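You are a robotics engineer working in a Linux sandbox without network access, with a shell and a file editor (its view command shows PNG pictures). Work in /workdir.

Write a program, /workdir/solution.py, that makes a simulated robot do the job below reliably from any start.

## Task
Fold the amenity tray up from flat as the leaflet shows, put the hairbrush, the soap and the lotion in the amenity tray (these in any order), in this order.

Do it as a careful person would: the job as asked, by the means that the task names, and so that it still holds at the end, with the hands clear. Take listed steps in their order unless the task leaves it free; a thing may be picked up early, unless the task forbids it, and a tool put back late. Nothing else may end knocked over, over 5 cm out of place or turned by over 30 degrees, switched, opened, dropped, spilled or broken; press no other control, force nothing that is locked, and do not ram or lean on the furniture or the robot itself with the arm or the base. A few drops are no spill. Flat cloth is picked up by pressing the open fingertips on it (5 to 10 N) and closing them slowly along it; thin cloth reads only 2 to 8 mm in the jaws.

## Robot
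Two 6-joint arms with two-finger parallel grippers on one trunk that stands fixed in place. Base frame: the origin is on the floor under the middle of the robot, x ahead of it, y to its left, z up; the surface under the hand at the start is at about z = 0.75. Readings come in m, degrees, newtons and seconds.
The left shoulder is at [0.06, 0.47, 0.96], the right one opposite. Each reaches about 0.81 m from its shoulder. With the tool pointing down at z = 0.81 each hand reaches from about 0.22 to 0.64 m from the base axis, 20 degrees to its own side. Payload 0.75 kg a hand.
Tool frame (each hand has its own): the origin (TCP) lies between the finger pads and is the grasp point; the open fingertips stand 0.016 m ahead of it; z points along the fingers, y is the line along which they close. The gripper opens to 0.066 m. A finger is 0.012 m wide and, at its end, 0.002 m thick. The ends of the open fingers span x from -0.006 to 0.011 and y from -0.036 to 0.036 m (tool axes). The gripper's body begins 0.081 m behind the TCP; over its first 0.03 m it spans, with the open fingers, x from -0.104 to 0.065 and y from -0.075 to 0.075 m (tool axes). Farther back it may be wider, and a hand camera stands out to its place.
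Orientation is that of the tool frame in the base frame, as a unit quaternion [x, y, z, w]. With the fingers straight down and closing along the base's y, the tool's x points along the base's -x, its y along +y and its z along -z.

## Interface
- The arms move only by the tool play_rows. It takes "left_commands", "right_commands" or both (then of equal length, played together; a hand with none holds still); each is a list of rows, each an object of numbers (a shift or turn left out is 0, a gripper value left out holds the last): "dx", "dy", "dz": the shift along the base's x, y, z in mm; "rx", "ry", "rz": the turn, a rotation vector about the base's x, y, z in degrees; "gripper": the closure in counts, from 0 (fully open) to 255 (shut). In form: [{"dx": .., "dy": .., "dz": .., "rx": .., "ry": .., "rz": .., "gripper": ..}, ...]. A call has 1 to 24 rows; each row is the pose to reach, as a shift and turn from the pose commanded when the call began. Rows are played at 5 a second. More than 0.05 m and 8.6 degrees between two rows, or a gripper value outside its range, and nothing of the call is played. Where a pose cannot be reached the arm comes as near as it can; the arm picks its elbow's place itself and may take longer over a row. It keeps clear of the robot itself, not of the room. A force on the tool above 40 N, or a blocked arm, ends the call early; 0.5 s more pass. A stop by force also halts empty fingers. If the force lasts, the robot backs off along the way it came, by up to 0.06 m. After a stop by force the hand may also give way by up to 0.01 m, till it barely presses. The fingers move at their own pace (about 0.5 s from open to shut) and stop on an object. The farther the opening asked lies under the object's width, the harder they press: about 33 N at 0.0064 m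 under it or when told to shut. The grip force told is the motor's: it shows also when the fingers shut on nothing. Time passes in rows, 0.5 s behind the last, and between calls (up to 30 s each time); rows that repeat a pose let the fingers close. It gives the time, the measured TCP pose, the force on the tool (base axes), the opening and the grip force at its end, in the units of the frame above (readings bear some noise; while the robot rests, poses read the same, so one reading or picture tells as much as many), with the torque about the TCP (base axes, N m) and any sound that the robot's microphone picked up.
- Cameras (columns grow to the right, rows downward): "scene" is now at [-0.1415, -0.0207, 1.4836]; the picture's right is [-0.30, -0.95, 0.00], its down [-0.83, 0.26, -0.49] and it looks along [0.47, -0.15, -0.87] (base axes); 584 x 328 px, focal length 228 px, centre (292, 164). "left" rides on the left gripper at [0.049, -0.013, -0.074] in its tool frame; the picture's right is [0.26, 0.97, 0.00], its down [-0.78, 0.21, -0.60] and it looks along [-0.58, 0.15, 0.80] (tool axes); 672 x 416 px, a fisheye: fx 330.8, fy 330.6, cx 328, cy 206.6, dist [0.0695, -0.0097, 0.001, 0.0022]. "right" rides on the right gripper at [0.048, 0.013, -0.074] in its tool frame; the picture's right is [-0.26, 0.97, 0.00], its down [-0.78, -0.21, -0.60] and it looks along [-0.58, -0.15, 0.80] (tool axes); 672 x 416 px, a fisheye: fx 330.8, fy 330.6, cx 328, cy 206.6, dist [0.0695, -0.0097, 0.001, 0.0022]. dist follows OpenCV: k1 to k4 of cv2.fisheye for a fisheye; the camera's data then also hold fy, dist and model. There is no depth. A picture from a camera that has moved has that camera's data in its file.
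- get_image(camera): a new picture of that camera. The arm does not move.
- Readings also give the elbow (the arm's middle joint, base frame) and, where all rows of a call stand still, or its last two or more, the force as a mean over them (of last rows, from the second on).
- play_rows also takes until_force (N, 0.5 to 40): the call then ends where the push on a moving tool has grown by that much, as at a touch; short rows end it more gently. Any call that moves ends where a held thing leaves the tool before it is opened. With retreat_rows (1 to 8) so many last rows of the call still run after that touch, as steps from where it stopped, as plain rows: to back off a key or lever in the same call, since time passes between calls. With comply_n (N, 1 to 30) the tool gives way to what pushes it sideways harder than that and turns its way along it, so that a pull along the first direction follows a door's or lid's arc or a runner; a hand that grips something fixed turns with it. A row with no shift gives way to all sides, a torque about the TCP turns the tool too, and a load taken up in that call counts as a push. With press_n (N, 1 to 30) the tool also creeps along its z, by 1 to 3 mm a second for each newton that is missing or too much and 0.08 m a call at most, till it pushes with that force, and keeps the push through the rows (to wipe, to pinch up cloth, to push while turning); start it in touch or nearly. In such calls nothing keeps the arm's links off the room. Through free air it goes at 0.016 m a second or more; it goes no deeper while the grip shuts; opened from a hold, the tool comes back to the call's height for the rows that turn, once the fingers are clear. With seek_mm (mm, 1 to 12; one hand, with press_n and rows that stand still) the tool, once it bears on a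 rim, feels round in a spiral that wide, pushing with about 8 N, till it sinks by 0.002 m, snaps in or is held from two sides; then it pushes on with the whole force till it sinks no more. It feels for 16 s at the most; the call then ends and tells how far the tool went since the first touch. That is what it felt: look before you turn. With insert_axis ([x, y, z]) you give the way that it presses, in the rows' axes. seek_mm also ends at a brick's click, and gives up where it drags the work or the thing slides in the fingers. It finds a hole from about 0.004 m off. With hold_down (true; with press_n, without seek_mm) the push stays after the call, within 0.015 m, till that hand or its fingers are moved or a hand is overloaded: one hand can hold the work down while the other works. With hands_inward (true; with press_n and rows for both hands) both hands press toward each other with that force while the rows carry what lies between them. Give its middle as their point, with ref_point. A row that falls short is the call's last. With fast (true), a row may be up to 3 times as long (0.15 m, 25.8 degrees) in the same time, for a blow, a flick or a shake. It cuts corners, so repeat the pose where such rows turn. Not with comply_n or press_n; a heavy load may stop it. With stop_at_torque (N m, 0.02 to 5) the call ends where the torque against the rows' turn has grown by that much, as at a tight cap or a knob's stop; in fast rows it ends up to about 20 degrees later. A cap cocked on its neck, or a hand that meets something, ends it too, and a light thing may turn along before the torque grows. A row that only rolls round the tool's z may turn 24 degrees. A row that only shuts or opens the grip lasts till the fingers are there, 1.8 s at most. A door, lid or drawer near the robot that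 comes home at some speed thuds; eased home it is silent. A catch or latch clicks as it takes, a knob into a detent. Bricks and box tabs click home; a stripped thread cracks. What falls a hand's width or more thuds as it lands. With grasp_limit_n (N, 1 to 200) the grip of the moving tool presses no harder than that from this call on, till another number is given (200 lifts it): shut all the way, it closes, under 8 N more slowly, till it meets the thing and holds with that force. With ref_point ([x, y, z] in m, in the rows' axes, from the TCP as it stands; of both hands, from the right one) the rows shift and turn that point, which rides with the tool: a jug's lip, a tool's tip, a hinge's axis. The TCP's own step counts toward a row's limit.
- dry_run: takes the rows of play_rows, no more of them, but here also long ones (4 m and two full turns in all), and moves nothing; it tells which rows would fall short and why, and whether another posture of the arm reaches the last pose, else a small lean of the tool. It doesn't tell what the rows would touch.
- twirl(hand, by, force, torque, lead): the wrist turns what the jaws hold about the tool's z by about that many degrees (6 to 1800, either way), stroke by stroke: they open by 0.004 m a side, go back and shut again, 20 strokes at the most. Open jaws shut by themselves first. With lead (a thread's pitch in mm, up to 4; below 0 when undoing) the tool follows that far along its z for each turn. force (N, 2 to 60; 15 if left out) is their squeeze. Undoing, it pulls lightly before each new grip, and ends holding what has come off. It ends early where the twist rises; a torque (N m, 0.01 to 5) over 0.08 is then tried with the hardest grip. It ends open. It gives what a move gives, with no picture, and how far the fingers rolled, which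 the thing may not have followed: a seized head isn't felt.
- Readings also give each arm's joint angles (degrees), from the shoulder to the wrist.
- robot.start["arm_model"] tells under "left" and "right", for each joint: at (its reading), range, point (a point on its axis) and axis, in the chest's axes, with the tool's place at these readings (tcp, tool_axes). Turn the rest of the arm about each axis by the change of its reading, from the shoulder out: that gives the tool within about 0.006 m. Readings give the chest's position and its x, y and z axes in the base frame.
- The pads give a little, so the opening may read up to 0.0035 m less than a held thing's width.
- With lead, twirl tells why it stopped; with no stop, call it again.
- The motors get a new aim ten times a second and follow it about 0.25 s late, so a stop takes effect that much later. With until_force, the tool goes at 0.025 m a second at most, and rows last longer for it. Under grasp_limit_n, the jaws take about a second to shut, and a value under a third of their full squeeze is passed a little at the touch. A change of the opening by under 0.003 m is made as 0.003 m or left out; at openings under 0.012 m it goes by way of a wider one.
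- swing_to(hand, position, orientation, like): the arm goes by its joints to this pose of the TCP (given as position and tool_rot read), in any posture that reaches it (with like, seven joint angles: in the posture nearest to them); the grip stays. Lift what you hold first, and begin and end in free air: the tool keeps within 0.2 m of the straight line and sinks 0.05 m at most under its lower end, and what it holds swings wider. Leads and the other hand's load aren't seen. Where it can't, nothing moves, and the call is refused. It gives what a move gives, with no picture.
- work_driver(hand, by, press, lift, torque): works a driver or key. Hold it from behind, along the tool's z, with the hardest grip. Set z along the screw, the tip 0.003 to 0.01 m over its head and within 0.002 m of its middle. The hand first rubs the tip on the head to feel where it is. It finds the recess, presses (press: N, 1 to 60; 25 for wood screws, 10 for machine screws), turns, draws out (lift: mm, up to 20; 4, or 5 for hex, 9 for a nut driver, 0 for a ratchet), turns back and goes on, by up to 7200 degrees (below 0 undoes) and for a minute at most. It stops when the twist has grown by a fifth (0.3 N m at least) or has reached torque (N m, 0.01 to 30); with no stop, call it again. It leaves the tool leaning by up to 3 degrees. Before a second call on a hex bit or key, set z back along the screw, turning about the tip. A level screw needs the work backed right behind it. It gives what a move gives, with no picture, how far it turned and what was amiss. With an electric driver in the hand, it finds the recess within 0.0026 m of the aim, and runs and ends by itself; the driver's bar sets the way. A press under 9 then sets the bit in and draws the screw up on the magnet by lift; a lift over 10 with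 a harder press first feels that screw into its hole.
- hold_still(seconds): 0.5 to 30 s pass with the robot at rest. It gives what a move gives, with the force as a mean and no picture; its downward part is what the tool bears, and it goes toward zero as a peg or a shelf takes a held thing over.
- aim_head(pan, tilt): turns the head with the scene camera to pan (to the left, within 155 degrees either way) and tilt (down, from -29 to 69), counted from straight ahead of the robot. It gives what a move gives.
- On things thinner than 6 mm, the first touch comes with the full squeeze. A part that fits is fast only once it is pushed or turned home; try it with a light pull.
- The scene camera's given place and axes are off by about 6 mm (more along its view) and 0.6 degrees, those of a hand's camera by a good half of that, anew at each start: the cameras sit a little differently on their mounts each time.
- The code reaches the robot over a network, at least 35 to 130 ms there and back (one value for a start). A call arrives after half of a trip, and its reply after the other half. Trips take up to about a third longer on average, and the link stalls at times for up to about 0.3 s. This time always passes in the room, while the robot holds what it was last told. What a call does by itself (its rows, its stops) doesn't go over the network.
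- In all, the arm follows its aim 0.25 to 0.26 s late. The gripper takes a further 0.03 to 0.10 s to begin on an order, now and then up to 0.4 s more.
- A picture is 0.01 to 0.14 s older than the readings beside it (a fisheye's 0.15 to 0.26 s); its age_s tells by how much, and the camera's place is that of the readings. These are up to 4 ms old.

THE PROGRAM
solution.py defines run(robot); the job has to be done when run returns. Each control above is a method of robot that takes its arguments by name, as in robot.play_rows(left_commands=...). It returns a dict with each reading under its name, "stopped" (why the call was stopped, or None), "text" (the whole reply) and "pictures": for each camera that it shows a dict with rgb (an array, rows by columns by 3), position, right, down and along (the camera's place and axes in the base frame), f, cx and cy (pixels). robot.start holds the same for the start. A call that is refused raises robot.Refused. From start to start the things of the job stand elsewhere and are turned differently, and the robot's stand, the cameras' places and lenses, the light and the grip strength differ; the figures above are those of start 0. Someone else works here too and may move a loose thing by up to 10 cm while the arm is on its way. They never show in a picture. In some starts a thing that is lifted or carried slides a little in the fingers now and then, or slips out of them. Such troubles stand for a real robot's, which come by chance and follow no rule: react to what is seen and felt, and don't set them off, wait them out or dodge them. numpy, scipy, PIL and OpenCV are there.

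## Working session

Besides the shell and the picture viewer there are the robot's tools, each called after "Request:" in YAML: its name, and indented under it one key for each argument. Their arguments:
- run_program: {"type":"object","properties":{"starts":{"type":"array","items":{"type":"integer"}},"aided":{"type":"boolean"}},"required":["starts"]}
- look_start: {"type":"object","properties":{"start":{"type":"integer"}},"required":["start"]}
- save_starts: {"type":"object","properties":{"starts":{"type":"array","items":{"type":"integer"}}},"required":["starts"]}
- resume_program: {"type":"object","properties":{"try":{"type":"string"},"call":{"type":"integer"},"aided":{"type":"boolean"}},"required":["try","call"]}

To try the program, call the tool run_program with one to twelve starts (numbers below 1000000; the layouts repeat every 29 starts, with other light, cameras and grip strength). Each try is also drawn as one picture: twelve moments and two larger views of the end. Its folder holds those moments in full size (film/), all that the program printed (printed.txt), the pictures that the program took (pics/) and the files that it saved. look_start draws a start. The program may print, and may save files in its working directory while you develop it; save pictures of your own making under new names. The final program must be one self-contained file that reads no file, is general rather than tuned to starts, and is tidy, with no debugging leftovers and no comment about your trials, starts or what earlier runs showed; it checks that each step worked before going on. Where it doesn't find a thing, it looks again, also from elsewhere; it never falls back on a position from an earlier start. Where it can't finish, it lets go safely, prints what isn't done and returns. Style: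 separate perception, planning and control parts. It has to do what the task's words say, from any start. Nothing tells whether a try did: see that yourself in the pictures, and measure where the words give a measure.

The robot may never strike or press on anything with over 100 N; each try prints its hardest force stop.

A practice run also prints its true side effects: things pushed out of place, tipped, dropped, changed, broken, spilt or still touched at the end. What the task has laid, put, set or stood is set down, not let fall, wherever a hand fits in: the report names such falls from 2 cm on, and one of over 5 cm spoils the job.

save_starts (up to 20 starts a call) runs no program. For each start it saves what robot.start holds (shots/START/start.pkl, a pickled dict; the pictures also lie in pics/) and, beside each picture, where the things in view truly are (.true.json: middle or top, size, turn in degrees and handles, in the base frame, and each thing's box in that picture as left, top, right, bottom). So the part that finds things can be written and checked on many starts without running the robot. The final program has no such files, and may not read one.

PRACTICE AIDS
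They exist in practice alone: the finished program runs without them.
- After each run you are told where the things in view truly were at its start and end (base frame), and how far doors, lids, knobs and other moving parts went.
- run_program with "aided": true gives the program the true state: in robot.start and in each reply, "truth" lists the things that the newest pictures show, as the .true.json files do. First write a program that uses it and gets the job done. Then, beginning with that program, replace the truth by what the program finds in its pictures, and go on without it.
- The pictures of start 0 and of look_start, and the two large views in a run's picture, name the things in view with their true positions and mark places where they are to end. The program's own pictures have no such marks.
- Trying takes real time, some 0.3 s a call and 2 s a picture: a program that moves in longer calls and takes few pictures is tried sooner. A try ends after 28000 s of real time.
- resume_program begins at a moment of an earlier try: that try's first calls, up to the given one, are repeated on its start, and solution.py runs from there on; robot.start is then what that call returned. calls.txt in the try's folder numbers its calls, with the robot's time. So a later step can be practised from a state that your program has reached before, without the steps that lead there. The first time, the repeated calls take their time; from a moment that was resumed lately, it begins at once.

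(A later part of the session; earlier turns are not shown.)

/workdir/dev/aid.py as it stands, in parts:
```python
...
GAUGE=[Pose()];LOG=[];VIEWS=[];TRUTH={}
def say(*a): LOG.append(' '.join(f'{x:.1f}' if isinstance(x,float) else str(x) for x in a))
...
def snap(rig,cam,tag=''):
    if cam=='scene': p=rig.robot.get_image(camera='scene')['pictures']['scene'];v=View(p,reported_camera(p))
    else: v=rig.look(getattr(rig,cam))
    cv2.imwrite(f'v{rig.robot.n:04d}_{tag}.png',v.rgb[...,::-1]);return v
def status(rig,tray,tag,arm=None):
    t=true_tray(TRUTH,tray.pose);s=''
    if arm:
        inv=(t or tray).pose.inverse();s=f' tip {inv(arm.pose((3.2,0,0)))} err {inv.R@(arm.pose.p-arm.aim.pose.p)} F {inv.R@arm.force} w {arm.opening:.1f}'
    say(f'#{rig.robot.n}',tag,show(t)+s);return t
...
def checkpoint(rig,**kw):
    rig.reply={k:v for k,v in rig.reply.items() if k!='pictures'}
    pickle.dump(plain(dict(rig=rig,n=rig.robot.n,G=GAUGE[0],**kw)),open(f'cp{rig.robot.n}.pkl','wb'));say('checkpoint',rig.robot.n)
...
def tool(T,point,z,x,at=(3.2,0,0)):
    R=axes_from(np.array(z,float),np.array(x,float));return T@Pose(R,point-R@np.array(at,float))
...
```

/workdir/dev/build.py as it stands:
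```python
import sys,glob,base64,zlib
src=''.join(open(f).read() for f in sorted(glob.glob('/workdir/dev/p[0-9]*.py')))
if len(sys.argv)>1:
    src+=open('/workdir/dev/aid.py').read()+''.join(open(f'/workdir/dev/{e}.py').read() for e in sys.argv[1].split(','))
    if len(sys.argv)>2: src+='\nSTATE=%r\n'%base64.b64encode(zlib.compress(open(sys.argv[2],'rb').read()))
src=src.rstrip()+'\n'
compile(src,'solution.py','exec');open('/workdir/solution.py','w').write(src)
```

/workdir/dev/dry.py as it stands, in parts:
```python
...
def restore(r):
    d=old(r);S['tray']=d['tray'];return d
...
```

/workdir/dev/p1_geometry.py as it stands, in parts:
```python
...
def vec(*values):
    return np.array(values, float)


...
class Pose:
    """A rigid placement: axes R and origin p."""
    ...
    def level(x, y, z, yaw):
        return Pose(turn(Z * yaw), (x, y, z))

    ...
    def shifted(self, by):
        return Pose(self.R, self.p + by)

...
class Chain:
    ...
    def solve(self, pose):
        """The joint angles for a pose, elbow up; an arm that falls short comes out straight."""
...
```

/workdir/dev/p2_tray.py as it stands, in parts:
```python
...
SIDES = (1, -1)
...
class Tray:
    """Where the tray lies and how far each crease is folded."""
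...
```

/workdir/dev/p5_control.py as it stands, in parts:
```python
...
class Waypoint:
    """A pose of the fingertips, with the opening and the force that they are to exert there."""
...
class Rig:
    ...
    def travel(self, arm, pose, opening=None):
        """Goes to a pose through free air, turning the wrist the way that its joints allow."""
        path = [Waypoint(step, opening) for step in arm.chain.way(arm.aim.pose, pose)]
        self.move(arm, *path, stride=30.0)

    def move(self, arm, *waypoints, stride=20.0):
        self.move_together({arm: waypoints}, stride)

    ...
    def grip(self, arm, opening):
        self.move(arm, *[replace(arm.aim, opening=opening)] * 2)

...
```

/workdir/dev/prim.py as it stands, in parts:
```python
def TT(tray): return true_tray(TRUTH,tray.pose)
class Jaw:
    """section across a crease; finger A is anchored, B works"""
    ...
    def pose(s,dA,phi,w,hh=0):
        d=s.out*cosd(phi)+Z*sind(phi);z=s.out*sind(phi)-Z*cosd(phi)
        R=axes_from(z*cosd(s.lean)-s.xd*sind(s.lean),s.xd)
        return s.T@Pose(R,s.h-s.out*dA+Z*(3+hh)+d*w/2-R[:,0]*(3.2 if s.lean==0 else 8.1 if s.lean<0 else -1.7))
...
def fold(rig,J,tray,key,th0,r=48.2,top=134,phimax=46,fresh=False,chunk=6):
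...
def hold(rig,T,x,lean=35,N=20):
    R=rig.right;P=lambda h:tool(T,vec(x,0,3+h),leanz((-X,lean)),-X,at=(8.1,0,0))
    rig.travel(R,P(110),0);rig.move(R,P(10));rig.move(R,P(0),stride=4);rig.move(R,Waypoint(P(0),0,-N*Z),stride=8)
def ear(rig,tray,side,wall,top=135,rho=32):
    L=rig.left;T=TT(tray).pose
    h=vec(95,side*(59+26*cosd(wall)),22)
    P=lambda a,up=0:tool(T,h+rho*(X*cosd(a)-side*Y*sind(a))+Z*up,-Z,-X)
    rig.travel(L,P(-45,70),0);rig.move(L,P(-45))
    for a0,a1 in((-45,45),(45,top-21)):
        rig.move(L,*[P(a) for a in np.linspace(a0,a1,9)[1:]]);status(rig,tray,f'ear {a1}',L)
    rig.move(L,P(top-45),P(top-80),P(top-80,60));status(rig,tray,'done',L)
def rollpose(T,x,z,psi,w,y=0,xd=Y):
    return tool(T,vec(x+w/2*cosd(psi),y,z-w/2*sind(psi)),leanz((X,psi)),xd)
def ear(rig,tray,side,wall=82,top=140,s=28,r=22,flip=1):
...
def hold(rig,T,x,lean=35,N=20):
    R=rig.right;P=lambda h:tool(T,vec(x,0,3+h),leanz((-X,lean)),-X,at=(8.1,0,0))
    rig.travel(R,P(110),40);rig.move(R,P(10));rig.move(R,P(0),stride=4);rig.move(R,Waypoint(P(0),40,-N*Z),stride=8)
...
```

```bash
cd /workdir; for i in 14 15 16 17 18; do echo "--- x$i"; cat dev/x$i.py; done; cat dev/dry.py; cat last.sh pics.sh; cat tmp/env.py; cat runs/037_start22/log.txt
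```

```text
--- x14
def experiment(robot):
    d=restore(robot);rig,tray=d['rig'],d['tray'];L=rig.left
    snap(rig,'left');side=1;key=('wall',side);J=Jaw(L,TT(tray).pose,Y*side*59+X*20,Y*side,X)
    for k in range(4):
        J.T=TT(tray).pose;th=TT(tray).folds[key]
        if th>62: break
        fold(rig,J,tray,[key],th,fresh=k==0,chunk=7);checkpoint(rig,tray=tray)
    rig.move(L,L.aim.pose.shifted(Z*80));snap(rig,'left');status(rig,tray,'off');checkpoint(rig,tray=tray)
--- x15
def experiment(robot):
    d=restore(robot);rig,tray=d['rig'],d['tray'];L,R=rig.left,rig.right
    c=vec(380,130,960)
    A=axes_from(leanz((-Y,45)),-Y);RP=Pose(A,c+vec(0,-230,0)-A@R.mount.p)
    rig.travel(R,RP,66)
    for x,w in((-Y,66),(-Y,0),(-X,0),(Y,0)):
        rig.travel(L,Pose(axes_from(-Z,x),c-Z*90),w);rig.grip(L,w);v=snap(rig,'right');VIEWS.append(plain(dict(v=v,P=L.pose,w=L.opening)))
--- x16
def experiment(robot):
    d=restore(robot);rig,tray=d['rig'],d['tray'];L,R=rig.left,rig.right
    snap(rig,'left');t=TT(tray);T=t.pose
    for side in SIDES:
        t=TT(tray);overbend(rig,Jaw(L,t.pose,Y*side*59+X*0,Y*side,X),tray,('wall',side),t.folds['wall',side])
    checkpoint(rig,tray=tray);T=TT(tray).pose
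    rig.travel(L,tool(T,vec(130,0,130),-Z,-X),40)
    hold(rig,T,-45);None;status(rig,tray,'held',R)
    checkpoint(rig,tray=tray)
    for side in SIDES: ear(rig,tray,side,flip=-side,wall=87,top=150)
    None;checkpoint(rig,tray=tray);T=TT(tray).pose
    path=[(215,6,45,0),(190,6,45,0),(170,22,45,0),(155,40,45,10),(138,55,45,25),(120,66,42,36),(100,72,38,40),(85,72,33,42),(72,66,28,42),(63,56,25,41),(63,42,15,38),(69,32,8,31),(79,28,3,21),(90,27,0,10)]
    rig.travel(L,rollpose(T,215,80,45,0),0);snap(rig,'left')
    for k,r in enumerate(path):
        rig.move(L,Waypoint(rollpose(T,*r),max(0,r[3]-(3 if k>9 else 0))),stride=7);status(rig,tray,str(r),L)
        if k in(7,10,13): None;checkpoint(rig,tray=tray)
    return
    rig.grip(L,0);status(rig,tray,'shut',L)
    for N in(8,16,24): rig.move(L,Waypoint(rollpose(T,90,22,0,10),0,-N*Z),stride=5);status(rig,tray,f'push {N}',L)
    None;checkpoint(rig,tray=tray)
    rig.move(L,Waypoint(rollpose(T,90,22,0,10),0));rig.grip(L,40);status(rig,tray,'open',L);None
--- x17
def experiment(robot):
    d=restore(robot);rig,tray=d['rig'],d['tray'];L,R=rig.left,rig.right
    snap(rig,'left');T=TT(tray).pose;side=1;wl=78;key=('ear',1,1)
    def P(a,up=0):
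        u=vec(0,side*cosd(wl),sind(wl));n=vec(0,-side*sind(wl),cosd(wl));e=X*cosd(a)+n*sind(a)
        return tool(T,vec(95,side*59,1.5)+u*(22+up)+e*28,-u,-e)
    rig.travel(L,P(0,70),40);rig.move(L,P(0));snap(rig,'left');at=0
    def go(a):
        nonlocal at
        rig.move(L,*[P(b) for b in np.linspace(at,a,int(abs(a-at)/6)+2)[1:]]);at=a
    for back,holds in((None,0),(None,0),(None,0),(None,1),(None,1),(None,4),(10,0),(10,0)):
        rig.grip(L,0)
        if back: go(back)
        go(135);m=TT(tray).folds[key]
        for k in range(holds): rig.take(rig.robot.hold_still(seconds=30))
        go(95);rig.grip(L,50);a=TT(tray).folds[key];rig.take(rig.robot.hold_still(seconds=5));say(back,holds,'max',m,'rest',a,TT(tray).folds[key])
--- x18
def experiment(robot):
    d=restore(robot);rig,tray=d['rig'],d['tray'];L,R=rig.left,rig.right
    snap(rig,'left');T=TT(tray).pose
    rig.grip(L,0);status(rig,tray,'shut',L);say(rig.reply['left_grasp_force'])
    for N in(6,12,18,24): rig.move(L,Waypoint(rollpose(T,90,24,0,10),0,-N*Z),stride=5);status(rig,tray,f'push {N}',L)
    snap(rig,'left');checkpoint(rig,tray=tray)
    rig.move(L,Waypoint(L.pose,0));rig.grip(L,40);status(rig,tray,'open',L);snap(rig,'left');rig.move(L,L.aim.pose.shifted(Z*80));snap(rig,'left');status(rig,tray,'up',L);checkpoint(rig,tray=tray)
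"""offline kinematic dry run of solution.py from its checkpoint (static truth)"""
import numpy as np,pickle,os
os.chdir('/workdir/tmp');G={'__name__':'sol'};exec(compile(open('/workdir/solution.py').read(),'solution.py','exec'),G)
class Fake:
    Refused=RuntimeError
    def __init__(s):
        s.start=pickle.load(open('/workdir/shots/22/start.pkl','rb'))
    def __getattr__(s,k):
        def f(**kw):
            for key in('left_commands','right_commands'):
                last=np.zeros(6)
                for r in kw.get(key,[]):
                    v=np.array([r.get(q,0) for q in G['ROW_KEYS']]);d=np.linalg.norm(v[:3]-last[:3]);a=np.linalg.norm(G['turn_of'](G['turn'](v[3:])@G['turn'](last[3:]).T));last=v
                    assert d<50 and a<8.6,('row too long',d,a)
            return {**s.start,'stopped':None,'text':'','truth':None}
        return f
def take(self,reply):
    self.reply=reply
    for a in self.arms:a.joints=a.chain.solve(a.aim.pose);a.opening=max(a.aim.opening,55)
G['Rig'].take=take
old=G['restore'];S={}
def restore(r):
    d=old(r);S['tray']=d['tray'];return d
def true_tray(T,like=None):
    t=G['Tray'](S['tray'].pose,{k:(float(os.environ.get('W',67)) if k[0]=='wall' else 20.0) for k in G['CREASES']});t.tilt=0;return t
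G['restore']=restore;G['true_tray']=true_tray
G['run'](Fake());t=open('log.txt').read();print(t[t.find('Traceback'):] if 'Traceback' in t or 'Error' in t or 'Setback' in t else 'dry ok') if 'Traceback' in t else print(t[-700:] if 'File "' in t else 'dry ok')
#!/bin/bash
d=$(ls -d /workdir/runs/* | tail -1); echo $d; cat $d/log.txt
#!/bin/bash
# pics.sh [cols scale glob dir]
d=${4:-$(ls -d /workdir/runs/* | tail -1)}; python3 /workdir/tmp/mont.py /workdir/tmp/m.png ${1:-3} ${2:-0.7} $(eval ls $d/${3:-v*.png})
import sys,glob,pickle
exec(''.join(open(f).read() for f in sorted(glob.glob('/workdir/dev/p[0-9]*.py')))+open('/workdir/dev/aid.py').read())
def load_cp(f): return fancy(pickle.load(open(f,'rb')))
#261 shut [385.0 140.0 89.8 tilt 1] W 85,85 +(e 90,90 o 90,27,133) -(e -43,-32 o 1,0,nan) tip [90.9 -3.1 31.5] err [-3.6 -2.7  4.6] F [ 1.5  2.1 -1.2] w 15.1
13.3
#262 push 6 [384.2 140.2 89.9] W 86,85 +(e 90,90 o 91,32,131) -(e -43,-32 o 1,0,nan) tip [92.2 -3.4 29.4] err [-2.6 -2.5  5.4] F [0.9 0.6 5.5] w 13.7
#263 push 12 [384.2 140.1 89.9] W 86,85 +(e 90,90 o 91,36,130) -(e -43,-32 o 1,0,nan) tip [92.7 -3.4 29. ] err [-2.2 -2.5  5. ] F [ 0.4 -1.3 12.7] w 12.6
#264 push 18 [384.2 140.2 89.9] W 86,85 +(e 90,90 o 91,41,128) -(e -43,-32 o 1,0,nan) tip [93.  -3.5 28.1] err [-1.8 -2.6  4.1] F [ 0.7 -0.9 12. ] w 11.5
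#265 push 24 [384.2 140.1 89.9] W 86,85 +(e 90,90 o 91,47,126) -(e -43,-32 o 1,0,nan) tip [94.1 -3.5 27.4] err [-0.8 -2.6  3.4] F [ 0.6 -1.5 15.4] w 10.4
checkpoint 266
#268 open [385.5 143.3 89.5] W 86,85 +(e 88,88 o 82,30,104) -(e -43,-32 o 1,0,nan) tip [89.1 -4.3 34.4] err [-1.8 -2.8  7. ] F [-0.3 -1.2 -0.4] w 40.3
#271 up [385.5 142.7 89.3] W 86,85 +(e 85,83 o 52,23,76) -(e -43,-32 o 1,0,nan) tip [ 88.7  -5.5 112.7] err [-2.7 -4.3  5.4] F [ 0.1  1.6 -1.8] w 40.3
checkpoint 271
```

```bash
cd /workdir; cat tmp/sim.py; cat tmp/s1.py; cat runs/036_start22/log.txt | tail -40; ls start0/pics; python3 - <<'E'
import json
d=json.load(open('/workdir/shots/22/pics/000_scene.true.json'))
print(json.dumps(d)[:5000])
E
```

```text
exec(open('/workdir/tmp/env.py').read())
import mujoco
def nm(k): return k if isinstance(k,str) else '_'.join(map(str,k))
def build(mu=0.65,muc=0.5):
    assets='';
    def mesh(name,pts):
        nonlocal assets;assets+=f'<mesh name="{name}" vertex="{" ".join("%.5f"%v for v in (pts/1000).ravel())}"/>';return name
    def body(k):
        P=PANELS[k];s=''
        pts=np.array([(x,y,z) for z in(0,CARD) for x,y in P.outline])
        s+=f'<geom type="mesh" mesh="{mesh(nm(k),pts)}" density="300" friction="{muc}"/>'
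        if k!='floor': s+=f'<joint name="{nm(k)}" pos="{" ".join(map(str,P.hinge/1000))}" axis="{P.outward[1]} {-P.outward[0]} 0" armature="2e-5" damping="2e-3"/>'
        for c in CREASES:
            if PANELS[c].parent==k and not (c[0]!='wall' and c[1]<0): s+=body(c)
        return f'<body name="{nm(k)}">{s}</body>'
    f=''
    for side,n in((1,'A'),(-1,'B')):
        g=''.join(f'<geom type="mesh" mesh="{mesh(n+str(i),p)}" friction="{mu}" priority="1" contype="2" conaffinity="1"/>' for i,p in enumerate(finger_pieces(0)[(0 if side>0 else 4):][:4]))
        f+=f'<body><joint name="{n}" type="slide" axis="0 {side} 0" armature="1" damping="100"/>{g}</body>'
    xml=f'''<mujoco><option timestep="0.001" integrator="implicitfast" cone="elliptic" impratio="5"/><default><geom solref="0.004 1"/></default><asset>@</asset><worldbody><geom type="plane" size="1 1 .1" pos="0 0 -0.0001" friction="0.5"/>{body('floor')}
    <body gravcomp="1"><joint name="x" type="slide" axis="1 0 0" damping="200" armature="2"/><joint name="z" type="slide" axis="0 0 1" damping="200" armature="2"/><joint name="r" axis="0 1 0" damping="5" armature=".05"/>
    <inertial pos="0 0 0" mass=".1" diaginertia="1e-3 1e-3 1e-3"/><body pos="0 -0.0032 0" xyaxes="0 1 0 1 0 0">{f}</body></body></worldbody>
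    <actuator><position joint="x" kp="3000"/><position joint="z" kp="3000"/><position joint="r" kp="100"/><position joint="A" kp="2500"/><position joint="B" kp="2500"/></actuator>
    <contact><exclude body1="floor" body2="wall_1"/><exclude body1="floor" body2="wall_-1"/><exclude body1="floor" body2="outer_1"/><exclude body1="outer_1" body2="inner_1"/></contact></mujoco>'''
    return mujoco.MjModel.from_xml_string(xml.replace('@',assets))
KEYS=[('wall',1),('wall',-1),('ear',1,1),('ear',1,-1),('outer',1),('top',1),('inner',1)]
def simulate(path,init=(67,67,75,75,0,0,28),mu=0.65,muc=0.5,ks=(190,190,42,42,118,113,112),err=(0,0),speed=60):
    """path rows: (xB,zB,psi,w[,cmd]) with B's inner tip corner"""
    m=build(mu,muc);d=mujoco.MjData(m);J=[m.joint(nm(k)).qposadr[0] for k in KEYS];G=[m.joint(k).qposadr[0] for k in 'xzrAB']
    k=np.array(ks)*0.004/190;rest=np.array(init,float);d.qpos[J]=np.radians(rest)
    def q(r): x,z,psi,w=r[:4];c=r[4] if len(r)>4 else w;return vec((x+err[0]+w/2*cosd(psi))/1000,(z+err[1]-w/2*sind(psi))/1000,np.radians(psi),c/2000,c/2000)
    d.qpos[G]=q(path[0]);out=[]
    for a,b in zip(path,path[1:]):
        qa,qb=q(a),q(b);n=int(max(250,np.abs((qb-qa)*(1,1,.05,2,2)).max()*1e6/speed));fm=0
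        for s in range(n+150):
            d.ctrl[:]=qa+(qb-qa)*min(1,s/n);th=np.degrees(d.qpos[J])
            rest=np.minimum(np.maximum(rest,th-np.clip(8+0.41*th,14,55)),th+8);d.qfrc_applied[J]=-k*(th-rest);mujoco.mj_step(m,d);fm=max(fm,np.hypot(*d.qfrc_constraint[G[:2]]))
        out.append((th.copy(),d.qpos[G].copy(),fm))
    return out
def draw(out,name='/workdir/tmp/m.png',cols=5):
    ims=[];S=1.7
    for th,g,fm in out:
        im=np.full((int(125*S),int(200*S),3),255,np.uint8);px=lambda P:np.int32(np.c_[(P[:,0]-25)*S,(120-P[:,2])*S]*8)
        t=Tray(Pose()).with_folds(dict(zip(KEYS,th)))
        for kk,P in t.prisms().items():
            if kk=='floor' or (kk[0]!='wall' and kk[1]>0): cv2.fillConvexPoly(im,cv2.convexHull(px(P)),(0,160,255) if kk[0]=='ear' else (140,110,0),cv2.LINE_AA,3)
        H=Pose(turn(Y*np.degrees(g[2]))@np.array([[0,1,0],[1,0,0],[0,0,-1.]]),(g[0]*1000,0,g[1]*1000))
        for P in finger_pieces((g[3]+g[4])*1000): cv2.polylines(im,[cv2.convexHull(px(H(P)))],True,(0,0,0),1,cv2.LINE_AA,3)
        cv2.putText(im,'W%.0f e%.0f o%.0f t%.0f i%.0f F%.0f'%(th[0],th[2],*th[4:],fm),(3,12),0,.42,(0,0,200));im[:,-1]=0;im[-1]=0;ims.append(im)
    ims+=[ims[0]*0]*(-len(ims)%cols);cv2.imwrite(name,np.vstack([np.hstack(ims[i:i+cols]) for i in range(0,len(ims),cols)]))
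exec(open('/workdir/tmp/sim.py').read())
path=[(215,6,45,0),(190,6,45,0),(170,22,45,0),(155,40,45,10),(138,55,45,25),(120,66,42,36),(100,72,38,40),(85,72,33,42),(72,66,28,42),(63,56,25,41),(63,42,15,38),(69,30,8,31),(79,22,3,21),(90,20,0,10),(90,20,0,10,3)]
t=time.time();o=simulate(path);print(time.time()-t);draw(o)
  th 144 phi 42 w 23.8 ang 148.2 -25.4 A [-46.8   8.3] B [-30.5  21.6] w 21.0 G 11.3 N 33 F [ 7.9 10.  31.8] [ 0.6 -2.2 -0.1] 0
  th 150 phi 42 w 20.6 ang 162.5 -76.5 A [-48.9   5.9] B [-37.9  15. ] w 14.3 G 6.1 N 33 F [-0.7 -1.8 25.2] [ 0.6 -2.2 -0.1] 0
  held ang 162.6 -78.8 A [-50.1   5.7] B [-38.7  15.1] w 14.8 G 7.4 N 33 F [-0.6 -0.4 25.3] [ 0.6 -2.2 -0.1] 0
  back ang 97.5 -45.1 A [-39.7  77.3] B [26.4 77.3] w 66.1 G 0.1 N 0 F [ 0.3  0.3 -2.3] [-2.1 -0.5  0.1] 0
  th 125 phi 36 w 30.7 ang 133.5 -1.2 A [-32.8   5.2] B [-12.4  19.9] w 25.2 G 1.1 N 24 F [ 1.7 -0.4 21.2] [ 0.  -0.1  0. ] 0
  th 138 phi 40 w 25.1 ang 140.2 -11.1 A [-29.   6.] B [-14.6  18. ] w 18.8 G 7.0 N 30 F [-0.8 -3.7 21.4] [ 0.  -0.1  0. ] 0
  th 144 phi 42 w 22.2 ang 143.8 -19.7 A [-27.5   5.9] B [-15.5  16.7] w 16.2 G 10.1 N 33 F [-2.2 -8.2 20.9] [-0.   0.3 -0. ] 0
  th 150 phi 42 w 19.3 ang 146.7 -22.7 A [-26.9   6.2] B [-16.3  15.7] w 14.3 G 9.4 N 33 F [-3.1 -8.  22.8] [-0.1  0.3 -0.1] 0
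  held ang 155.6 -62.4 A [-28.3   5.5] B [-20.  13.] w 11.2 G 4.3 N 33 F [-1.3 -5.7 23.7] [-2.   0.9  0. ] 0
  back ang 93.0 -34.6 A [-37.9  78. ] B [28.2 78. ] w 66.1 G 0.1 N 0 F [-0.4  0.9 -2.5] [-11.8   0.6  -0.2] 0
checkpoint 218
#225 held [385.3 139.1 88.9] W 98,93 +(e -45,-35 o 0,nan,28) -(e -45,-35 o 0,0,0) tip [-43.6   0.    4.2] err [ 2.2 -0.1  1.2] F [-1.5 -0.  15.9] w 0.0
checkpoint 225
#228 pinch [384.9 139.4 89.1] W 86,93 +(e -0,nan o 0,0,28) -(e -45,-34 o 0,0,0) tip [123.4  58.8  22.7] err [ 0.4 -0.6 -0.8] F [-2.9 -0.8  2.9] w 2.0
#230 ear 150 [384.9 139.5 89.2] W 82,93 +(e 142,nan o 0,0,28) -(e -45,-34 o 0,0,0) tip [71.8 43.5 24.7] err [ 1.3 -2.1  0.5] F [-2.  -2.1 -1.4] w 3.4
#232 ear 95 [384.6 139.9 88.9] W 85,93 +(e 95,-34 o 0,0,28) -(e -43,-34 o 0,0,nan) tip [92.4 30.9 25.2] err [ 0.6 -0.8  0.3] F [-1.6 -3.  -2.6] w 2.0
#234 done [384.6 139.9 88.9] W 85,93 +(e 85,nan o 0,0,28) -(e -43,-34 o 0,0,0) tip [92.5 34.6 84.7] err [ 0.7 -0.2 -0.2] F [ 1.1  0.9 -2.4] w 24.9
#237 pinch [384.6 139.9 88.9] W 85,88 +(e 85,0 o 0,0,28) -(e -43,-34 o 0,0,nan) tip [122.9 -61.   24.1] err [-0.1 -0.8  0.7] F [-0.5 -1.4  5.7] w 2.0
#239 ear 150 [384.7 139.7 89.4] W 85,80 +(e 85,140 o 0,0,28) -(e -43,-33 o 0,0,nan) tip [ 73.4 -46.6  26.6] err [ 2.9 -0.   2.4] F [6.8 5.1 6.2] w 3.9
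#241 ear 95 [385.1 139.6 89.6] W 85,84 +(e 85,95 o 0,0,28) -(e -43,-32 o 0,0,nan) tip [ 92.7 -34.7  26.3] err [ 0.3 -1.8  1.4] F [-2.4 -2.2 -0.8] w 2.0
#243 done [385.1 139.6 89.6] W 85,84 +(e 85,83 o 0,0,28) -(e -43,-32 o 0,0,nan) tip [ 93.4 -35.8  84.8] err [ 1.   0.2 -0.1] F [ 1.   0.  -2.4] w 24.9
checkpoint 243
#246 (215, 6, 45, 0) [385.2 139.6 89.6] W 85,84 +(e nan,83 o 0,0,28) -(e -43,-32 o 0,0,0) tip [216.1   0.1   7. ] err [1.2 0.1 1. ] F [-0.3  1.7  1.9] w 0.0
#247 (190, 6, 45, 0) [385.1 139.6 89.6] W 85,84 +(e 85,83 o 0,0,28) -(e -43,-32 o 0,0,nan) tip [190.8   0.    7. ] err [0.8 0.  1. ] F [ 0.7 -2.3 -2.4] w 0.0
#248 (170, 22, 45, 0) [385.1 139.6 89.6] W 85,84 +(e 85,83 o 0,7,49) -(e -43,-32 o 0,0,nan) tip [174.3  -2.2  22.5] err [ 4.4 -2.2  0.5] F [ 2.7 -2.3 -1.7] w 0.0
#249 (155, 40, 45, 10) [385.1 139.5 89.6] W 85,84 +(e 85,83 o 12,10,55) -(e -43,-32 o 0,0,nan) tip [164.4  -1.8  36.4] err [ 5.8 -1.8 -0. ] F [ 3.6 -2.3 -2.1] w 9.5
#250 (138, 55, 45, 25) [385.2 139.6 89.6] W 85,84 +(e 85,83 o 30,12,61) -(e -43,-32 o 0,0,nan) tip [151.2  -2.   46.7] err [ 4.4 -2.   0.6] F [ 2.6  0.8 -1.9] w 25.2
#251 (120, 66, 42, 36) [385.0 139.6 89.7] W 85,84 +(e 85,83 o 48,12,59) -(e -43,-32 o 0,0,nan) tip [137.3  -2.1  55.1] err [ 3.9 -1.8  1.1] F [ 2.3  0.8 -1. ] w 35.6
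#252 (100, 72, 38, 40) [385.0 139.6 89.7] W 85,84 +(e 86,86 o 67,11,57) -(e -43,-32 o 0,0,nan) tip [118.   -1.9  60. ] err [ 2.3 -1.7  0.3] F [ 1.8  0.3 -0.3] w 38.6
#253 (85, 72, 33, 42) [385.1 139.5 89.7] W 85,84 +(e 88,88 o 81,9,52) -(e -43,-32 o 0,0,nan) tip [104.8  -1.6  62.2] err [ 2.1 -1.4  1.7] F [ 2.   0.  -0.4] w 41.4
checkpoint 253
#254 (72, 66, 28, 42) [385.1 139.5 89.7] W 85,84 +(e 90,90 o 90,11,57) -(e -43,-32 o 0,0,nan) tip [92.6 -1.6 57.7] err [ 2.  -1.4  1.6] F [2.8 2.3 3.4] w 41.7
#255 (63, 56, 25, 41) [385.1 139.5 89.7] W 85,84 +(e 90,90 o 91,19,72) -(e -43,-32 o 0,0,nan) tip [85.1 -2.5 49.1] err [ 3.4 -2.3  1.8] F [2.6 2.  3. ] w 41.4
#256 (63, 42, 15, 38) [385.1 139.5 89.7] W 85,84 +(e 90,90 o 90,18,98) -(e -43,-32 o 0,0,nan) tip [82.5 -2.4 39.6] err [ 1.1 -2.2  2.6] F [1.4 2.9 4.5] w 34.7
checkpoint 256
#257 (69, 32, 8, 31) [385.1 139.5 89.7] W 85,84 +(e 89,89 o 88,14,123) -(e -43,-32 o 0,0,nan) tip [86.5 -3.5 31.7] err [ 2.1 -3.3  1.8] F [1.7 1.3 3. ] w 28.6
  #258 stopped in row 1 (left hand): the held thing left the tool; the commanded pose is now the measured one
#258 (79, 28, 3, 21) [385.0 139.2 89.8] W 85,85 +(e 90,90 o 90,22,135) -(e -43,-32 o 0,0,nan) tip [91.  -3.4 29.6] err [0. 0. 0.] F [2.5 1.2 6.3] w 16.2
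#259 (90, 27, 0, 10) [385.0 139.8 89.8 tilt 1] W 85,85 +(e 90,90 o 90,25,134) -(e -43,-32 o 1,0,nan) tip [91.  -2.8 31.2] err [-3.7 -2.4  4.3] F [ 0.7  3.  -1.5] w 15.4
checkpoint 259
000_left.json
000_left.png
000_right.json
000_right.png
000_scene.json
000_scene.png
{"time_s": 0.0, "things": [{"name": "amenity tray", "centre": [0.337, 0.013, 0.751], "size": [0.196, 0.118, 0.003], "yaw": 85.0, "tilt": 0, "foot_top_z": [0.75, 0.753], "box": [178, 184, 241, 233]}, {"name": "hairbrush", "centre": [0.303, -0.313, 0.768], "size": [0.13, 0.028, 0.02], "yaw": -116.0, "tilt": 0, "foot_top_z": [0.758, 0.778], "box": [275, 167, 308, 178]}, {"name": "amenity tray inside", "top": [0.333, 0.013, 0.753], "size": [0.152, 0.091], "yaw": 85.0}, {"name": "soap", "centre": [0.395, -0.314, 0.769], "size": [0.06, 0.045, 0.022], "yaw": -116.0, "tilt": 0, "foot_top_z": [0.758, 0.78], "box": [272, 150, 288, 163]}, {"name": "lotion", "centre": [0.355, -0.394, 0.795], "size": [0.032, 0.032, 0.075], "yaw": -116.0, "tilt": 0, "foot_top_z": [0.758, 0.833], "box": [298, 143, 306, 159]}, {"name": "amenity tray front wall", "centre": [0.42, 0.006, 0.751], "moves": "turns", "axis": [-0.08, -1.0, 0.0], "pivot": [0.396, 0.008, 0.751], "now": -0.0, "shut_open": [90.0, 0.0], "box": [176, 175, 230, 204]}, {"name": "amenity tray back wall", "centre": [0.255, 0.02, 0.751], "moves": "turns", "axis": [0.08, 1.0, 0.0], "pivot": [0.279, 0.018, 0.751], "now": -0.0, "shut_open": [90.0, 0.0], "box": [185, 209, 244, 245]}, {"name": "amenity tray right outer wall", "centre": [0.347, 0.135, 0.751], "moves": "turns", "axis": [1.0, -0.08, 0.0], "pivot": [0.345, 0.111, 0.751], "now": 0.0, "shut_open": [90.0, 0.0], "box": [164, 204, 184, 240]}, {"name": "amenity tray left outer wall", "centre": [0.328, -0.109, 0.751], "moves":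 "turns", "axis": [-1.0, 0.08, 0.0], "pivot": [0.329, -0.085, 0.751], "now": 0.0, "shut_open": [90.0, 0.0], "box": [231, 179, 254, 209]}, {"name": "amenity tray right front ear", "centre": [0.429, 0.127, 0.751], "handles": [[0.426, 0.148, 0.751]], "moves": "turns", "axis": [1.0, -0.08, 0.0], "pivot": [0.429, 0.101, 0.751], "now": 0.0, "shut_open": [90.0, 0.0], "box": [162, 194, 179, 209]}, {"name": "amenity tray right wall top", "centre": [0.349, 0.162, 0.751], "moves": "turns", "axis": [1.0, -0.08, 0.0], "pivot": [0.349, 0.159, 0.751], "now": -0.0, "shut_open": [90.0, 0.0], "box": [162, 210, 169, 239]}, {"name": "amenity tray left front ear", "centre": [0.409, -0.114, 0.751], "handles": [[0.403, -0.135, 0.751]], "moves": "turns", "axis": [-1.0, 0.08, 0.0], "pivot": [0.413, -0.088, 0.751], "now": -0.0, "shut_open": [90.0, 0.0], "box": [226, 173, 243, 183]}, {"name": "amenity tray right back ear", "centre": [0.266, 0.14, 0.751], "handles": [[0.271, 0.161, 0.751]], "moves": "turns", "axis": [1.0, -0.08, 0.0], "pivot": [0.262, 0.114, 0.751], "now": -0.0, "shut_open": [90.0, 0.0], "box": [169, 233, 188, 248]}, {"name": "amenity tray left wall top", "centre": [0.325, -0.136, 0.751], "moves": "turns", "axis": [-1.0, 0.08, 0.0], "pivot": [0.326, -0.133, 0.751], "now": -0.0, "shut_open": [90.0, 0.0], "box": [243, 179, 254, 203]}, {"name": "amenity tray left back ear", "centre": [0.246, -0.101, 0.751], "handles": [[0.248, -0.122, 0.751]], "moves": "turns", "axis": [-1.0, 0.08, 0.0], "pivot": [0.246, -0.075, 0.751], "now": 0.0, "shut_open": [90.0, 0.0], "box": [240, 204, 257, 220]}, {"name": "toiletries board", "centre": [0.346, -0.334, 0.754], "size": [0.17, 0.15, 0.008], "yaw": -116.0, "tilt": 0, "foot_top_z": [0.75, 0.758], "box": [269, 149, 314, 182]}]}
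```

```bash
cd /workdir; cat > dev/x19.py <<'E'
def experiment(robot):
    d=restore(robot);rig,tray=d['rig'],d['tray'];L,R=rig.left,rig.right
    snap(rig,'left');T=TT(tray).pose
    rig.move(L,Waypoint(rollpose(T,90,27,0,10),0));rig.grip(L,17);status(rig,tray,'loose',L)
    for z in (20,14,10):
        rig.move(L,Waypoint(rollpose(T,86.5,z,0,17),17),stride=4);status(rig,tray,f'z {z}',L)
    rig.move(L,Waypoint(rollpose(T,90,12,0,10),0));rig.grip(L,0);status(rig,tray,'shut',L);say(rig.reply['left_grasp_force'])
    for N in(6,12,18,24): rig.move(L,Waypoint(rollpose(T,90,10,0,10),0,-N*Z),stride=5);status(rig,tray,f'push {N}',L)
    snap(rig,'left');checkpoint(rig,tray=tray)
    rig.move(L,Waypoint(L.pose,0));rig.grip(L,40);status(rig,tray,'open',L);snap(rig,'left');rig.move(L,L.aim.pose.shifted(Z*80));snap(rig,'left');status(rig,tray,'up',L);checkpoint(rig,tray=tray)
E
python3 dev/build.py prim,x19 runs/037_start22/cp266.pkl && python3 dev/dry.py
```

```text
dry ok
```

Request:
resume_program:
  try: "037_start22"
  call: 266
  aided: true

```text
start 22: the program ran to its end; ended at 598 s after 18 calls; force stops 0; side effects: none; picture: runs/038_start22/film.png
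truly, at the start (base frame, m): amenity tray middle [0.337, 0.013, 0.751], turned 85.0 degrees; hairbrush middle [0.303, -0.313, 0.768], turned -116.0 degrees; amenity tray inside top [0.333, 0.013, 0.753], turned 85.0 degrees; soap middle [0.395, -0.314, 0.769], turned -116.0 degrees; lotion middle [0.355, -0.394, 0.795], turned -116.0 degrees; amenity tray front wall middle [0.42, 0.006, 0.751], turned to -0.0 degrees (shut 90.0, open 0.0); amenity tray back wall middle [0.255, 0.02, 0.751], turned to -0.0 degrees (shut 90.0, open 0.0); amenity tray right outer wall middle [0.347, 0.135, 0.751], turned to 0.0 degrees (shut 90.0, open 0.0); amenity tray left outer wall middle [0.328, -0.109, 0.751], turned to 0.0 degrees (shut 90.0, open 0.0); amenity tray right front ear middle [0.429, 0.127, 0.751], turned to 0.0 degrees (shut 90.0, open 0.0); amenity tray right wall top middle [0.349, 0.162, 0.751], turned to -0.0 degrees (shut 90.0, open 0.0); amenity tray left front ear middle [0.409, -0.114, 0.751], turned to -0.0 degrees (shut 90.0, open 0.0); amenity tray right back ear middle [0.266, 0.14, 0.751], turned to -0.0 degrees (shut 90.0, open 0.0); amenity tray left wall top middle [0.325, -0.136, 0.751], turned to -0.0 degrees (shut 90.0, open 0.0); amenity tray left back ear middle [0.246, -0.101, 0.751], turned to 0.0 degrees (shut 90.0, open 0.0); toiletries board middle [0.346, -0.334, 0.754], turned -116.0 degrees
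truly, at the end (base frame, m): amenity tray middle [0.384, 0.147, 0.751], turned 89.0 degrees; hairbrush middle [0.303, -0.313, 0.768], turned -116.0 degrees; amenity tray inside top [0.38, 0.147, 0.753], turned 89.0 degrees; soap middle [0.395, -0.314, 0.769], turned -116.0 degrees; lotion middle [0.355, -0.394, 0.795], turned -116.0 degrees; amenity tray left outer wall middle [0.382, 0.024, 0.752], turned to 0.9 degrees (shut 90.0, open 0.0); amenity tray right inner wall middle [0.386, 0.253, 0.804], turned to 76.2 degrees (shut 90.0, open 0.0); amenity tray back wall middle [0.323, 0.148, 0.776], turned to 86.1 degrees (shut 90.0, open 0.0); amenity tray front wall middle [0.445, 0.146, 0.776], turned to 85.6 degrees (shut 90.0, open 0.0); amenity tray right wall top middle [0.386, 0.275, 0.793], turned to 32.2 degrees (shut 90.0, open 0.0); amenity tray left wall top middle [0.381, -0.003, 0.752], turned to 0.1 degrees (shut 90.0, open 0.0); amenity tray left back ear middle [0.304, 0.035, 0.773], turned to -43.3 degrees (shut 90.0, open 0.0); amenity tray right front ear middle [0.421, 0.244, 0.776], turned to 83.5 degrees (shut 90.0, open 0.0); amenity tray left front ear middle [0.456, 0.029, 0.773], turned to -31.6 degrees (shut 90.0, open 0.0); amenity tray right outer wall middle [0.386, 0.26, 0.771], turned to 52.2 degrees (shut 90.0, open 0.0); amenity tray right back ear middle [0.351, 0.245, 0.776], turned to 85.1 degrees (shut 90.0, open 0.0)
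truly, parts that move: amenity tray front wall turns from 90 (shut) to 0 (open) degrees: -0 at the start, -0 to 85.6 on the way, 85.6 at the end; amenity tray back wall turns from 90 (shut) to 0 (open) degrees: -0 at the start, -0 to 86.1 on the way, 86.1 at the end; amenity tray right outer wall turns from 90 (shut) to 0 (open) degrees: 0 at the start, 0 to 90.6 on the way, 52.2 at the end; amenity tray left outer wall turns from 90 (shut) to 0 (open) degrees: 0 at the start, 0 to 1 on the way, 0.9 at the end; amenity tray right front ear turns from 90 (shut) to 0 (open) degrees: 0 at the start, 0 to 90 on the way, 83.5 at the end; amenity tray right wall top turns from 90 (shut) to 0 (open) degrees: -0 at the start, -0 to 59.9 on the way, 32.2 at the end; amenity tray left front ear turns from 90 (shut) to 0 (open) degrees: -0 at the start, -31.6 to -0 on the way, -31.6 at the end; amenity tray right back ear turns from 90 (shut) to 0 (open) degrees: -0 at the start, -0 to 90 on the way, 85.1 at the end
```

```bash
cd /workdir; ./last.sh
```

```text
/workdir/runs/038_start22
#269 loose [382.9 141.8 89.7] W 86,85 +(e 89,89 o 89,37,119) -(e -43,-32 o 1,0,nan) tip [91.2 -2.6 33.2] err [-2.1 -1.6  6.3] F [-1.  -1.5 -1.7] w 18.2
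#270 z 20 [384.2 141.1 89.4] W 86,85 +(e 89,89 o 89,37,122) -(e -43,-32 o 1,0,nan) tip [91.4 -3.7 29. ] err [-2.6 -4.6  9. ] F [0.1 0.9 4.3] w 17.9
#271 z 14 [384.5 140.9 89.3] W 86,85 +(e 90,90 o 90,38,125) -(e -43,-32 o 1,0,nan) tip [91.1 -4.1 22.6] err [-3.2 -5.3  8.7] F [ 0.  -0.1  3.9] w 17.9
#272 z 10 [384.7 141.2 89.5] W 86,85 +(e 90,90 o 90,38,126) -(e -43,-32 o 1,0,nan) tip [90.8 -4.3 18.1] err [-3.2 -5.4  8.2] F [ 0.6 -0.4  3.9] w 17.9
#274 shut [383.5 138.3 89.8] W 86,86 +(e 90,90 o 91,52,124) -(e -43,-32 o 1,0,nan) tip [94.4 -4.1 18.3] err [-2.5 -3.5  6.4] F [-1.  -2.5 -2.3] w 10.1
14.8
#275 push 6 [383.8 138.0 89.8] W 86,86 +(e 90,90 o 91,58,122) -(e -43,-32 o 1,0,nan) tip [94.8 -4.  17.2] err [-2.3 -3.7  7.3] F [ 0.7 -0.2  6.4] w 8.1
#276 push 12 [383.8 138.0 89.8] W 86,86 +(e 90,90 o 90,59,121) -(e -43,-32 o 1,0,nan) tip [94.8 -4.  17.1] err [-2.3 -3.7  7.2] F [ 1.1  0.2 13.2] w 8.1
#277 push 18 [383.9 137.9 89.8] W 86,86 +(e 90,90 o 90,59,120) -(e -43,-32 o 1,0,nan) tip [94.9 -4.  16.9] err [-2.3 -3.8  7. ] F [ 1.3  0.1 18.3] w 8.4
#278 push 24 [383.9 137.9 89.8] W 86,86 +(e 90,90 o 90,60,120) -(e -43,-32 o 1,0,nan) tip [94.8 -4.  16.8] err [-2.4 -3.8  6.9] F [ 0.3  0.1 23.2] w 8.4
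checkpoint 279
#281 open [385.2 142.7 89.3] W 86,86 +(e 89,89 o 85,41,102) -(e -43,-32 o 1,0,nan) tip [87.9 -4.7 23.8] err [-2.2 -2.8  7. ] F [-0.6  0.4 -1.3] w 40.6
#284 up [385.8 144.8 89.2] W 86,86 +(e 85,84 o 52,32,76) -(e -43,-32 o 1,0,nan) tip [ 84.6  -6.6 103.4] err [-3.5 -5.4  6.6] F [-0.4  0.3 -2.4] w 40.3
checkpoint 284
```

```bash
cd /workdir
cat > dev/x20.py <<'E'
def experiment(robot):
    d=restore(robot);rig,tray=d['rig'],d['tray'];L,R=rig.left,rig.right
    snap(rig,'left');T=TT(tray).pose
    P=lambda a,h:tool(T@Pose.level(0,0,0,a),vec(0,0,3+h),-Z,X if X0>0 else -X)
    for X0 in (1,-1):
        for sg in (1,-1):
            js=[L.chain.solve(P(a*sg,0))[5] for a in range(0,191,10)]
            if np.abs(js).max()<170 and np.abs(np.diff(js)).max()<30: break
        else: continue
        break
    say(X0,sg,js[0],js[-1])
    rig.travel(L,P(0,70),66);rig.move(L,P(0,8));rig.move(L,P(0,0),stride=3);N=14;rig.move(L,Waypoint(P(0,0),66,-N*Z),stride=8);snap(rig,'left');status(rig,tray,'down',L)
    for a in (45,90,135,180):
        rig.move(L,Waypoint(P(a*sg,0),66,-N*Z),stride=5);tray=Tray(T@Pose.level(0,0,0,a*sg));status(rig,tray,f'turn {a}',L)
    rig.move(L,P(180*sg,0),P(180*sg,80));snap(rig,'left');status(rig,tray,'up',L)
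    GAUGE[0]=GAUGE[0];checkpoint(rig,tray=tray)
E
python3 dev/build.py prim,x20 runs/036_start22/cp218.pkl && python3 dev/dry.py; cat tmp/log.txt | head
```

```text
dry ok
  #219 
1 1 -40.9 148.6
  #220 
  #221 
  #222 
  #223 
  #224 
#224 down [339.1 135.8 85.6] W 67,67 +(e 20,20 o 20,20,20) -(e 20,20 o 20,20,20) tip [0. 0. 3.] err [ 0.  0. -0.] F [-0.5  0.9 -2.5] w 66.0
  #225 
#225 turn 45 [339.1 135.8 85.6] W 67,67 +(e 20,20 o 20,20,20) -(e 20,20 o 20,20,20) tip [0. 0. 3.] err [0. 0. 0.] F [-0.5  0.9 -2.5] w 66.0
```

Request:
resume_program:
  try: "036_start22"
  call: 218
  aided: true

```text
start 22: the program ran to its end; ended at 492 s after 12 calls; force stops 0; side effects: none; picture: runs/039_start22/film.png
truly, at the start (base frame, m): amenity tray middle [0.337, 0.013, 0.751], turned 85.0 degrees; hairbrush middle [0.303, -0.313, 0.768], turned -116.0 degrees; amenity tray inside top [0.333, 0.013, 0.753], turned 85.0 degrees; soap middle [0.395, -0.314, 0.769], turned -116.0 degrees; lotion middle [0.355, -0.394, 0.795], turned -116.0 degrees; amenity tray front wall middle [0.42, 0.006, 0.751], turned to -0.0 degrees (shut 90.0, open 0.0); amenity tray back wall middle [0.255, 0.02, 0.751], turned to -0.0 degrees (shut 90.0, open 0.0); amenity tray right outer wall middle [0.347, 0.135, 0.751], turned to 0.0 degrees (shut 90.0, open 0.0); amenity tray left outer wall middle [0.328, -0.109, 0.751], turned to 0.0 degrees (shut 90.0, open 0.0); amenity tray right front ear middle [0.429, 0.127, 0.751], turned to 0.0 degrees (shut 90.0, open 0.0); amenity tray right wall top middle [0.349, 0.162, 0.751], turned to -0.0 degrees (shut 90.0, open 0.0); amenity tray left front ear middle [0.409, -0.114, 0.751], turned to -0.0 degrees (shut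 90.0, open 0.0); amenity tray right back ear middle [0.266, 0.14, 0.751], turned to -0.0 degrees (shut 90.0, open 0.0); amenity tray left wall top middle [0.325, -0.136, 0.751], turned to -0.0 degrees (shut 90.0, open 0.0); amenity tray left back ear middle [0.246, -0.101, 0.751], turned to 0.0 degrees (shut 90.0, open 0.0); toiletries board middle [0.346, -0.334, 0.754], turned -116.0 degrees
truly, at the end (base frame, m): amenity tray middle [0.37, 0.138, 0.752], turned 125.0 degrees; hairbrush middle [0.303, -0.313, 0.768], turned -116.0 degrees; amenity tray inside top [0.367, 0.135, 0.754], turned 125.0 degrees; soap middle [0.395, -0.314, 0.769], turned -116.0 degrees; lotion middle [0.355, -0.394, 0.795], turned -116.0 degrees; amenity tray front wall middle [0.422, 0.175, 0.776], turned to 77.4 degrees (shut 90.0, open 0.0); amenity tray back wall middle [0.322, 0.104, 0.776], turned to 91.2 degrees (shut 90.0, open 0.0); amenity tray left front ear middle [0.499, 0.085, 0.772], turned to -27.1 degrees (shut 90.0, open 0.0); amenity tray left outer wall middle [0.44, 0.038, 0.752], turned to 1.0 degrees (shut 90.0, open 0.0); amenity tray right front ear middle [0.367, 0.278, 0.772], turned to -33.4 degrees (shut 90.0, open 0.0); amenity tray right outer wall middle [0.3, 0.238, 0.752], turned to 0.2 degrees (shut 90.0, open 0.0); amenity tray left back ear middle [0.372, 0.001, 0.774], turned to -45.0 degrees (shut 90.0, open 0.0); amenity tray right back ear middle [0.242, 0.186, 0.774], turned to -45.0 degrees (shut 90.0, open 0.0); amenity tray left wall top middle [0.456, 0.015, 0.753], turned to 0.1 degrees (shut 90.0, open 0.0); amenity tray right wall top middle [0.284, 0.26, 0.752], turned to 0.0 degrees (shut 90.0, open 0.0); amenity tray right inner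 wall middle [0.27, 0.28, 0.763], turned to 27.5 degrees (shut 90.0, open 0.0)
truly, parts that move: amenity tray front wall turns from 90 (shut) to 0 (open) degrees: -0 at the start, -0 to 155.6 on the way, 77.4 at the end; amenity tray back wall turns from 90 (shut) to 0 (open) degrees: -0 at the start, -0 to 162.6 on the way, 91.2 at the end; amenity tray right outer wall turns from 90 (shut) to 0 (open) degrees: 0 at the start, 0 to 0.3 on the way, 0.2 at the end; amenity tray left outer wall turns from 90 (shut) to 0 (open) degrees: 0 at the start, 0 to 1 on the way, 1 at the end; amenity tray right front ear turns from 90 (shut) to 0 (open) degrees: 0 at the start, -62.4 to 0 on the way, -33.4 at the end; amenity tray right wall top turns from 90 (shut) to 0 (open) degrees: -0 at the start, -0 to -0 on the way, 0 at the end; amenity tray left front ear turns from 90 (shut) to 0 (open) degrees: -0 at the start, -62.4 to -0 on the way, -27.1 at the end; amenity tray right back ear turns from 90 (shut) to 0 (open) degrees: -0 at the start, -78.8 to -0 on the way, -45 at the end
```

```bash
cd /workdir; ./last.sh
```

```text
/workdir/runs/039_start22
1 1 -42.1 147.4
#224 down [383.9 138.7 89.1] W 93,92 +(e -45,-35 o 0,0,nan) -(e -45,-35 o 0,0,0) tip [-0.2 -1.4  4. ] err [ 0.1 -0.2  1. ] F [-1.5 -1.7 15.5] w 65.5
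#225 turn 45 [385.5 135.7 90.1] W 91,87 +(e -45,-34 o 0,0,28) -(e -45,-34 o 0,0,nan) tip [ 2.4 -0.3  4. ] err [-0.3 -0.6  1. ] F [ 0.8 -0.1 12. ] w 66.1
#226 turn 90 [366.9 143.5 94.3] W 91,87 +(e -45,-34 o 0,0,nan) -(e -45,-34 o 0,0,nan) tip [ -2.8 -20.    3.9] err [ 3.7 -2.2  0.9] F [-0.2 -2.1  4.7] w 66.1
#227 turn 135 [361.8 137.2 -72.6 tilt 1] W 78,91 +(e -24,-45 o 1,0,nan) -(e -43,-45 o 0,0,nan) tip [ 3.2 25.5  5.1] err [-2.5  2.9  2.2] F [0.1 1.6 8.8] w 66.1
#228 turn 180 [367.9 135.1 -52.8 tilt 1] W 76,91 +(e -20,-45 o 1,0,nan) -(e -48,-45 o 0,0,nan) tip [ 7.2 14.4  6.2] err [-0.6 -1.3  3.2] F [2.9 0.9 7.4] w 65.2
#230 up [371.7 135.3 -54.7 tilt 1] W 77,91 +(e -27,-45 o 1,0,nan) -(e -33,-45 o 0,0,28) tip [ 4.9 10.2 82.6] err [-0.4 -2.5 -0.4] F [-1.1  0.  -1.8] w 66.1
checkpoint 230
```

```bash
cd /workdir
cat >> dev/prim.py <<'E'
def carry(rig,tray,side,goal,dyaw,lift=4,x=0,wall=90):
    L=rig.left;T=TT(tray).pose
    for sx in SIDES:
        G=lambda h:tool(Pose(),vec(x,side*59,26+h),-Z,sx*X)
        TS=[Pose.level(*(T.p+(goal-T.p)*min(1,2*s)),T.yaw+dyaw*s) for s in np.linspace(0,1,int(abs(dyaw)/5)+3)]
        js=[L.chain.solve(t@G(0))[5] for t in TS]
        if np.abs(js).max()<170 and np.abs(np.diff(js)).max()<30: break
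    say('carry',sx,js[0],js[-1])
    rig.travel(L,T@G(70),40);rig.move(L,T@G(0));rig.grip(L,0);status(rig,tray,'pinch',L)
    n=len(TS)//4+1
    for i in range(0,len(TS),n):
        rig.move(L,*[t@G(lift) for t in TS[i:i+n]]);tray=Tray(TS[i:i+n][-1]);status(rig,tray,'turn',L)
    rig.move(L,TS[-1]@G(0));rig.grip(L,30);rig.move(L,TS[-1]@G(80));snap(rig,'left');status(rig,tray,'up',L)
    return tray
def end_all(rig,tray):
    L,R=rig.left,rig.right;T=TT(tray).pose
    rig.travel(L,tool(T,vec(130,0,130),-Z,-X),40)
    hold(rig,T,-45);status(rig,tray,'held',R)
    for side in SIDES: ear(rig,tray,side,flip=-side,wall=89,top=146)
    checkpoint(rig,tray=tray)
E
cat > dev/x20.py <<'E'
def experiment(robot):
    d=restore(robot);rig,tray=d['rig'],d['tray'];L,R=rig.left,rig.right
    snap(rig,'left');T=TT(tray).pose
    tray=carry(rig,tray,1,vec(410,150,750),-180);checkpoint(rig,tray=tray)
    T=TT(tray).pose
    fold(rig,Jaw(L,T,X*146.3,X,Y),tray,[('outer',1),('top',1),('inner',1)],0,r=53.5,phimax=50,fresh=True,chunk=4)
    rig.move(L,L.aim.pose.shifted(Z*80));snap(rig,'left');status(rig,tray,'off');checkpoint(rig,tray=tray)
E
python3 dev/build.py prim,x20 runs/036_start22/cp218.pkl && python3 dev/dry.py; grep carry tmp/log.txt
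```

```text
dry ok
carry -1 144.7 -52.5
```

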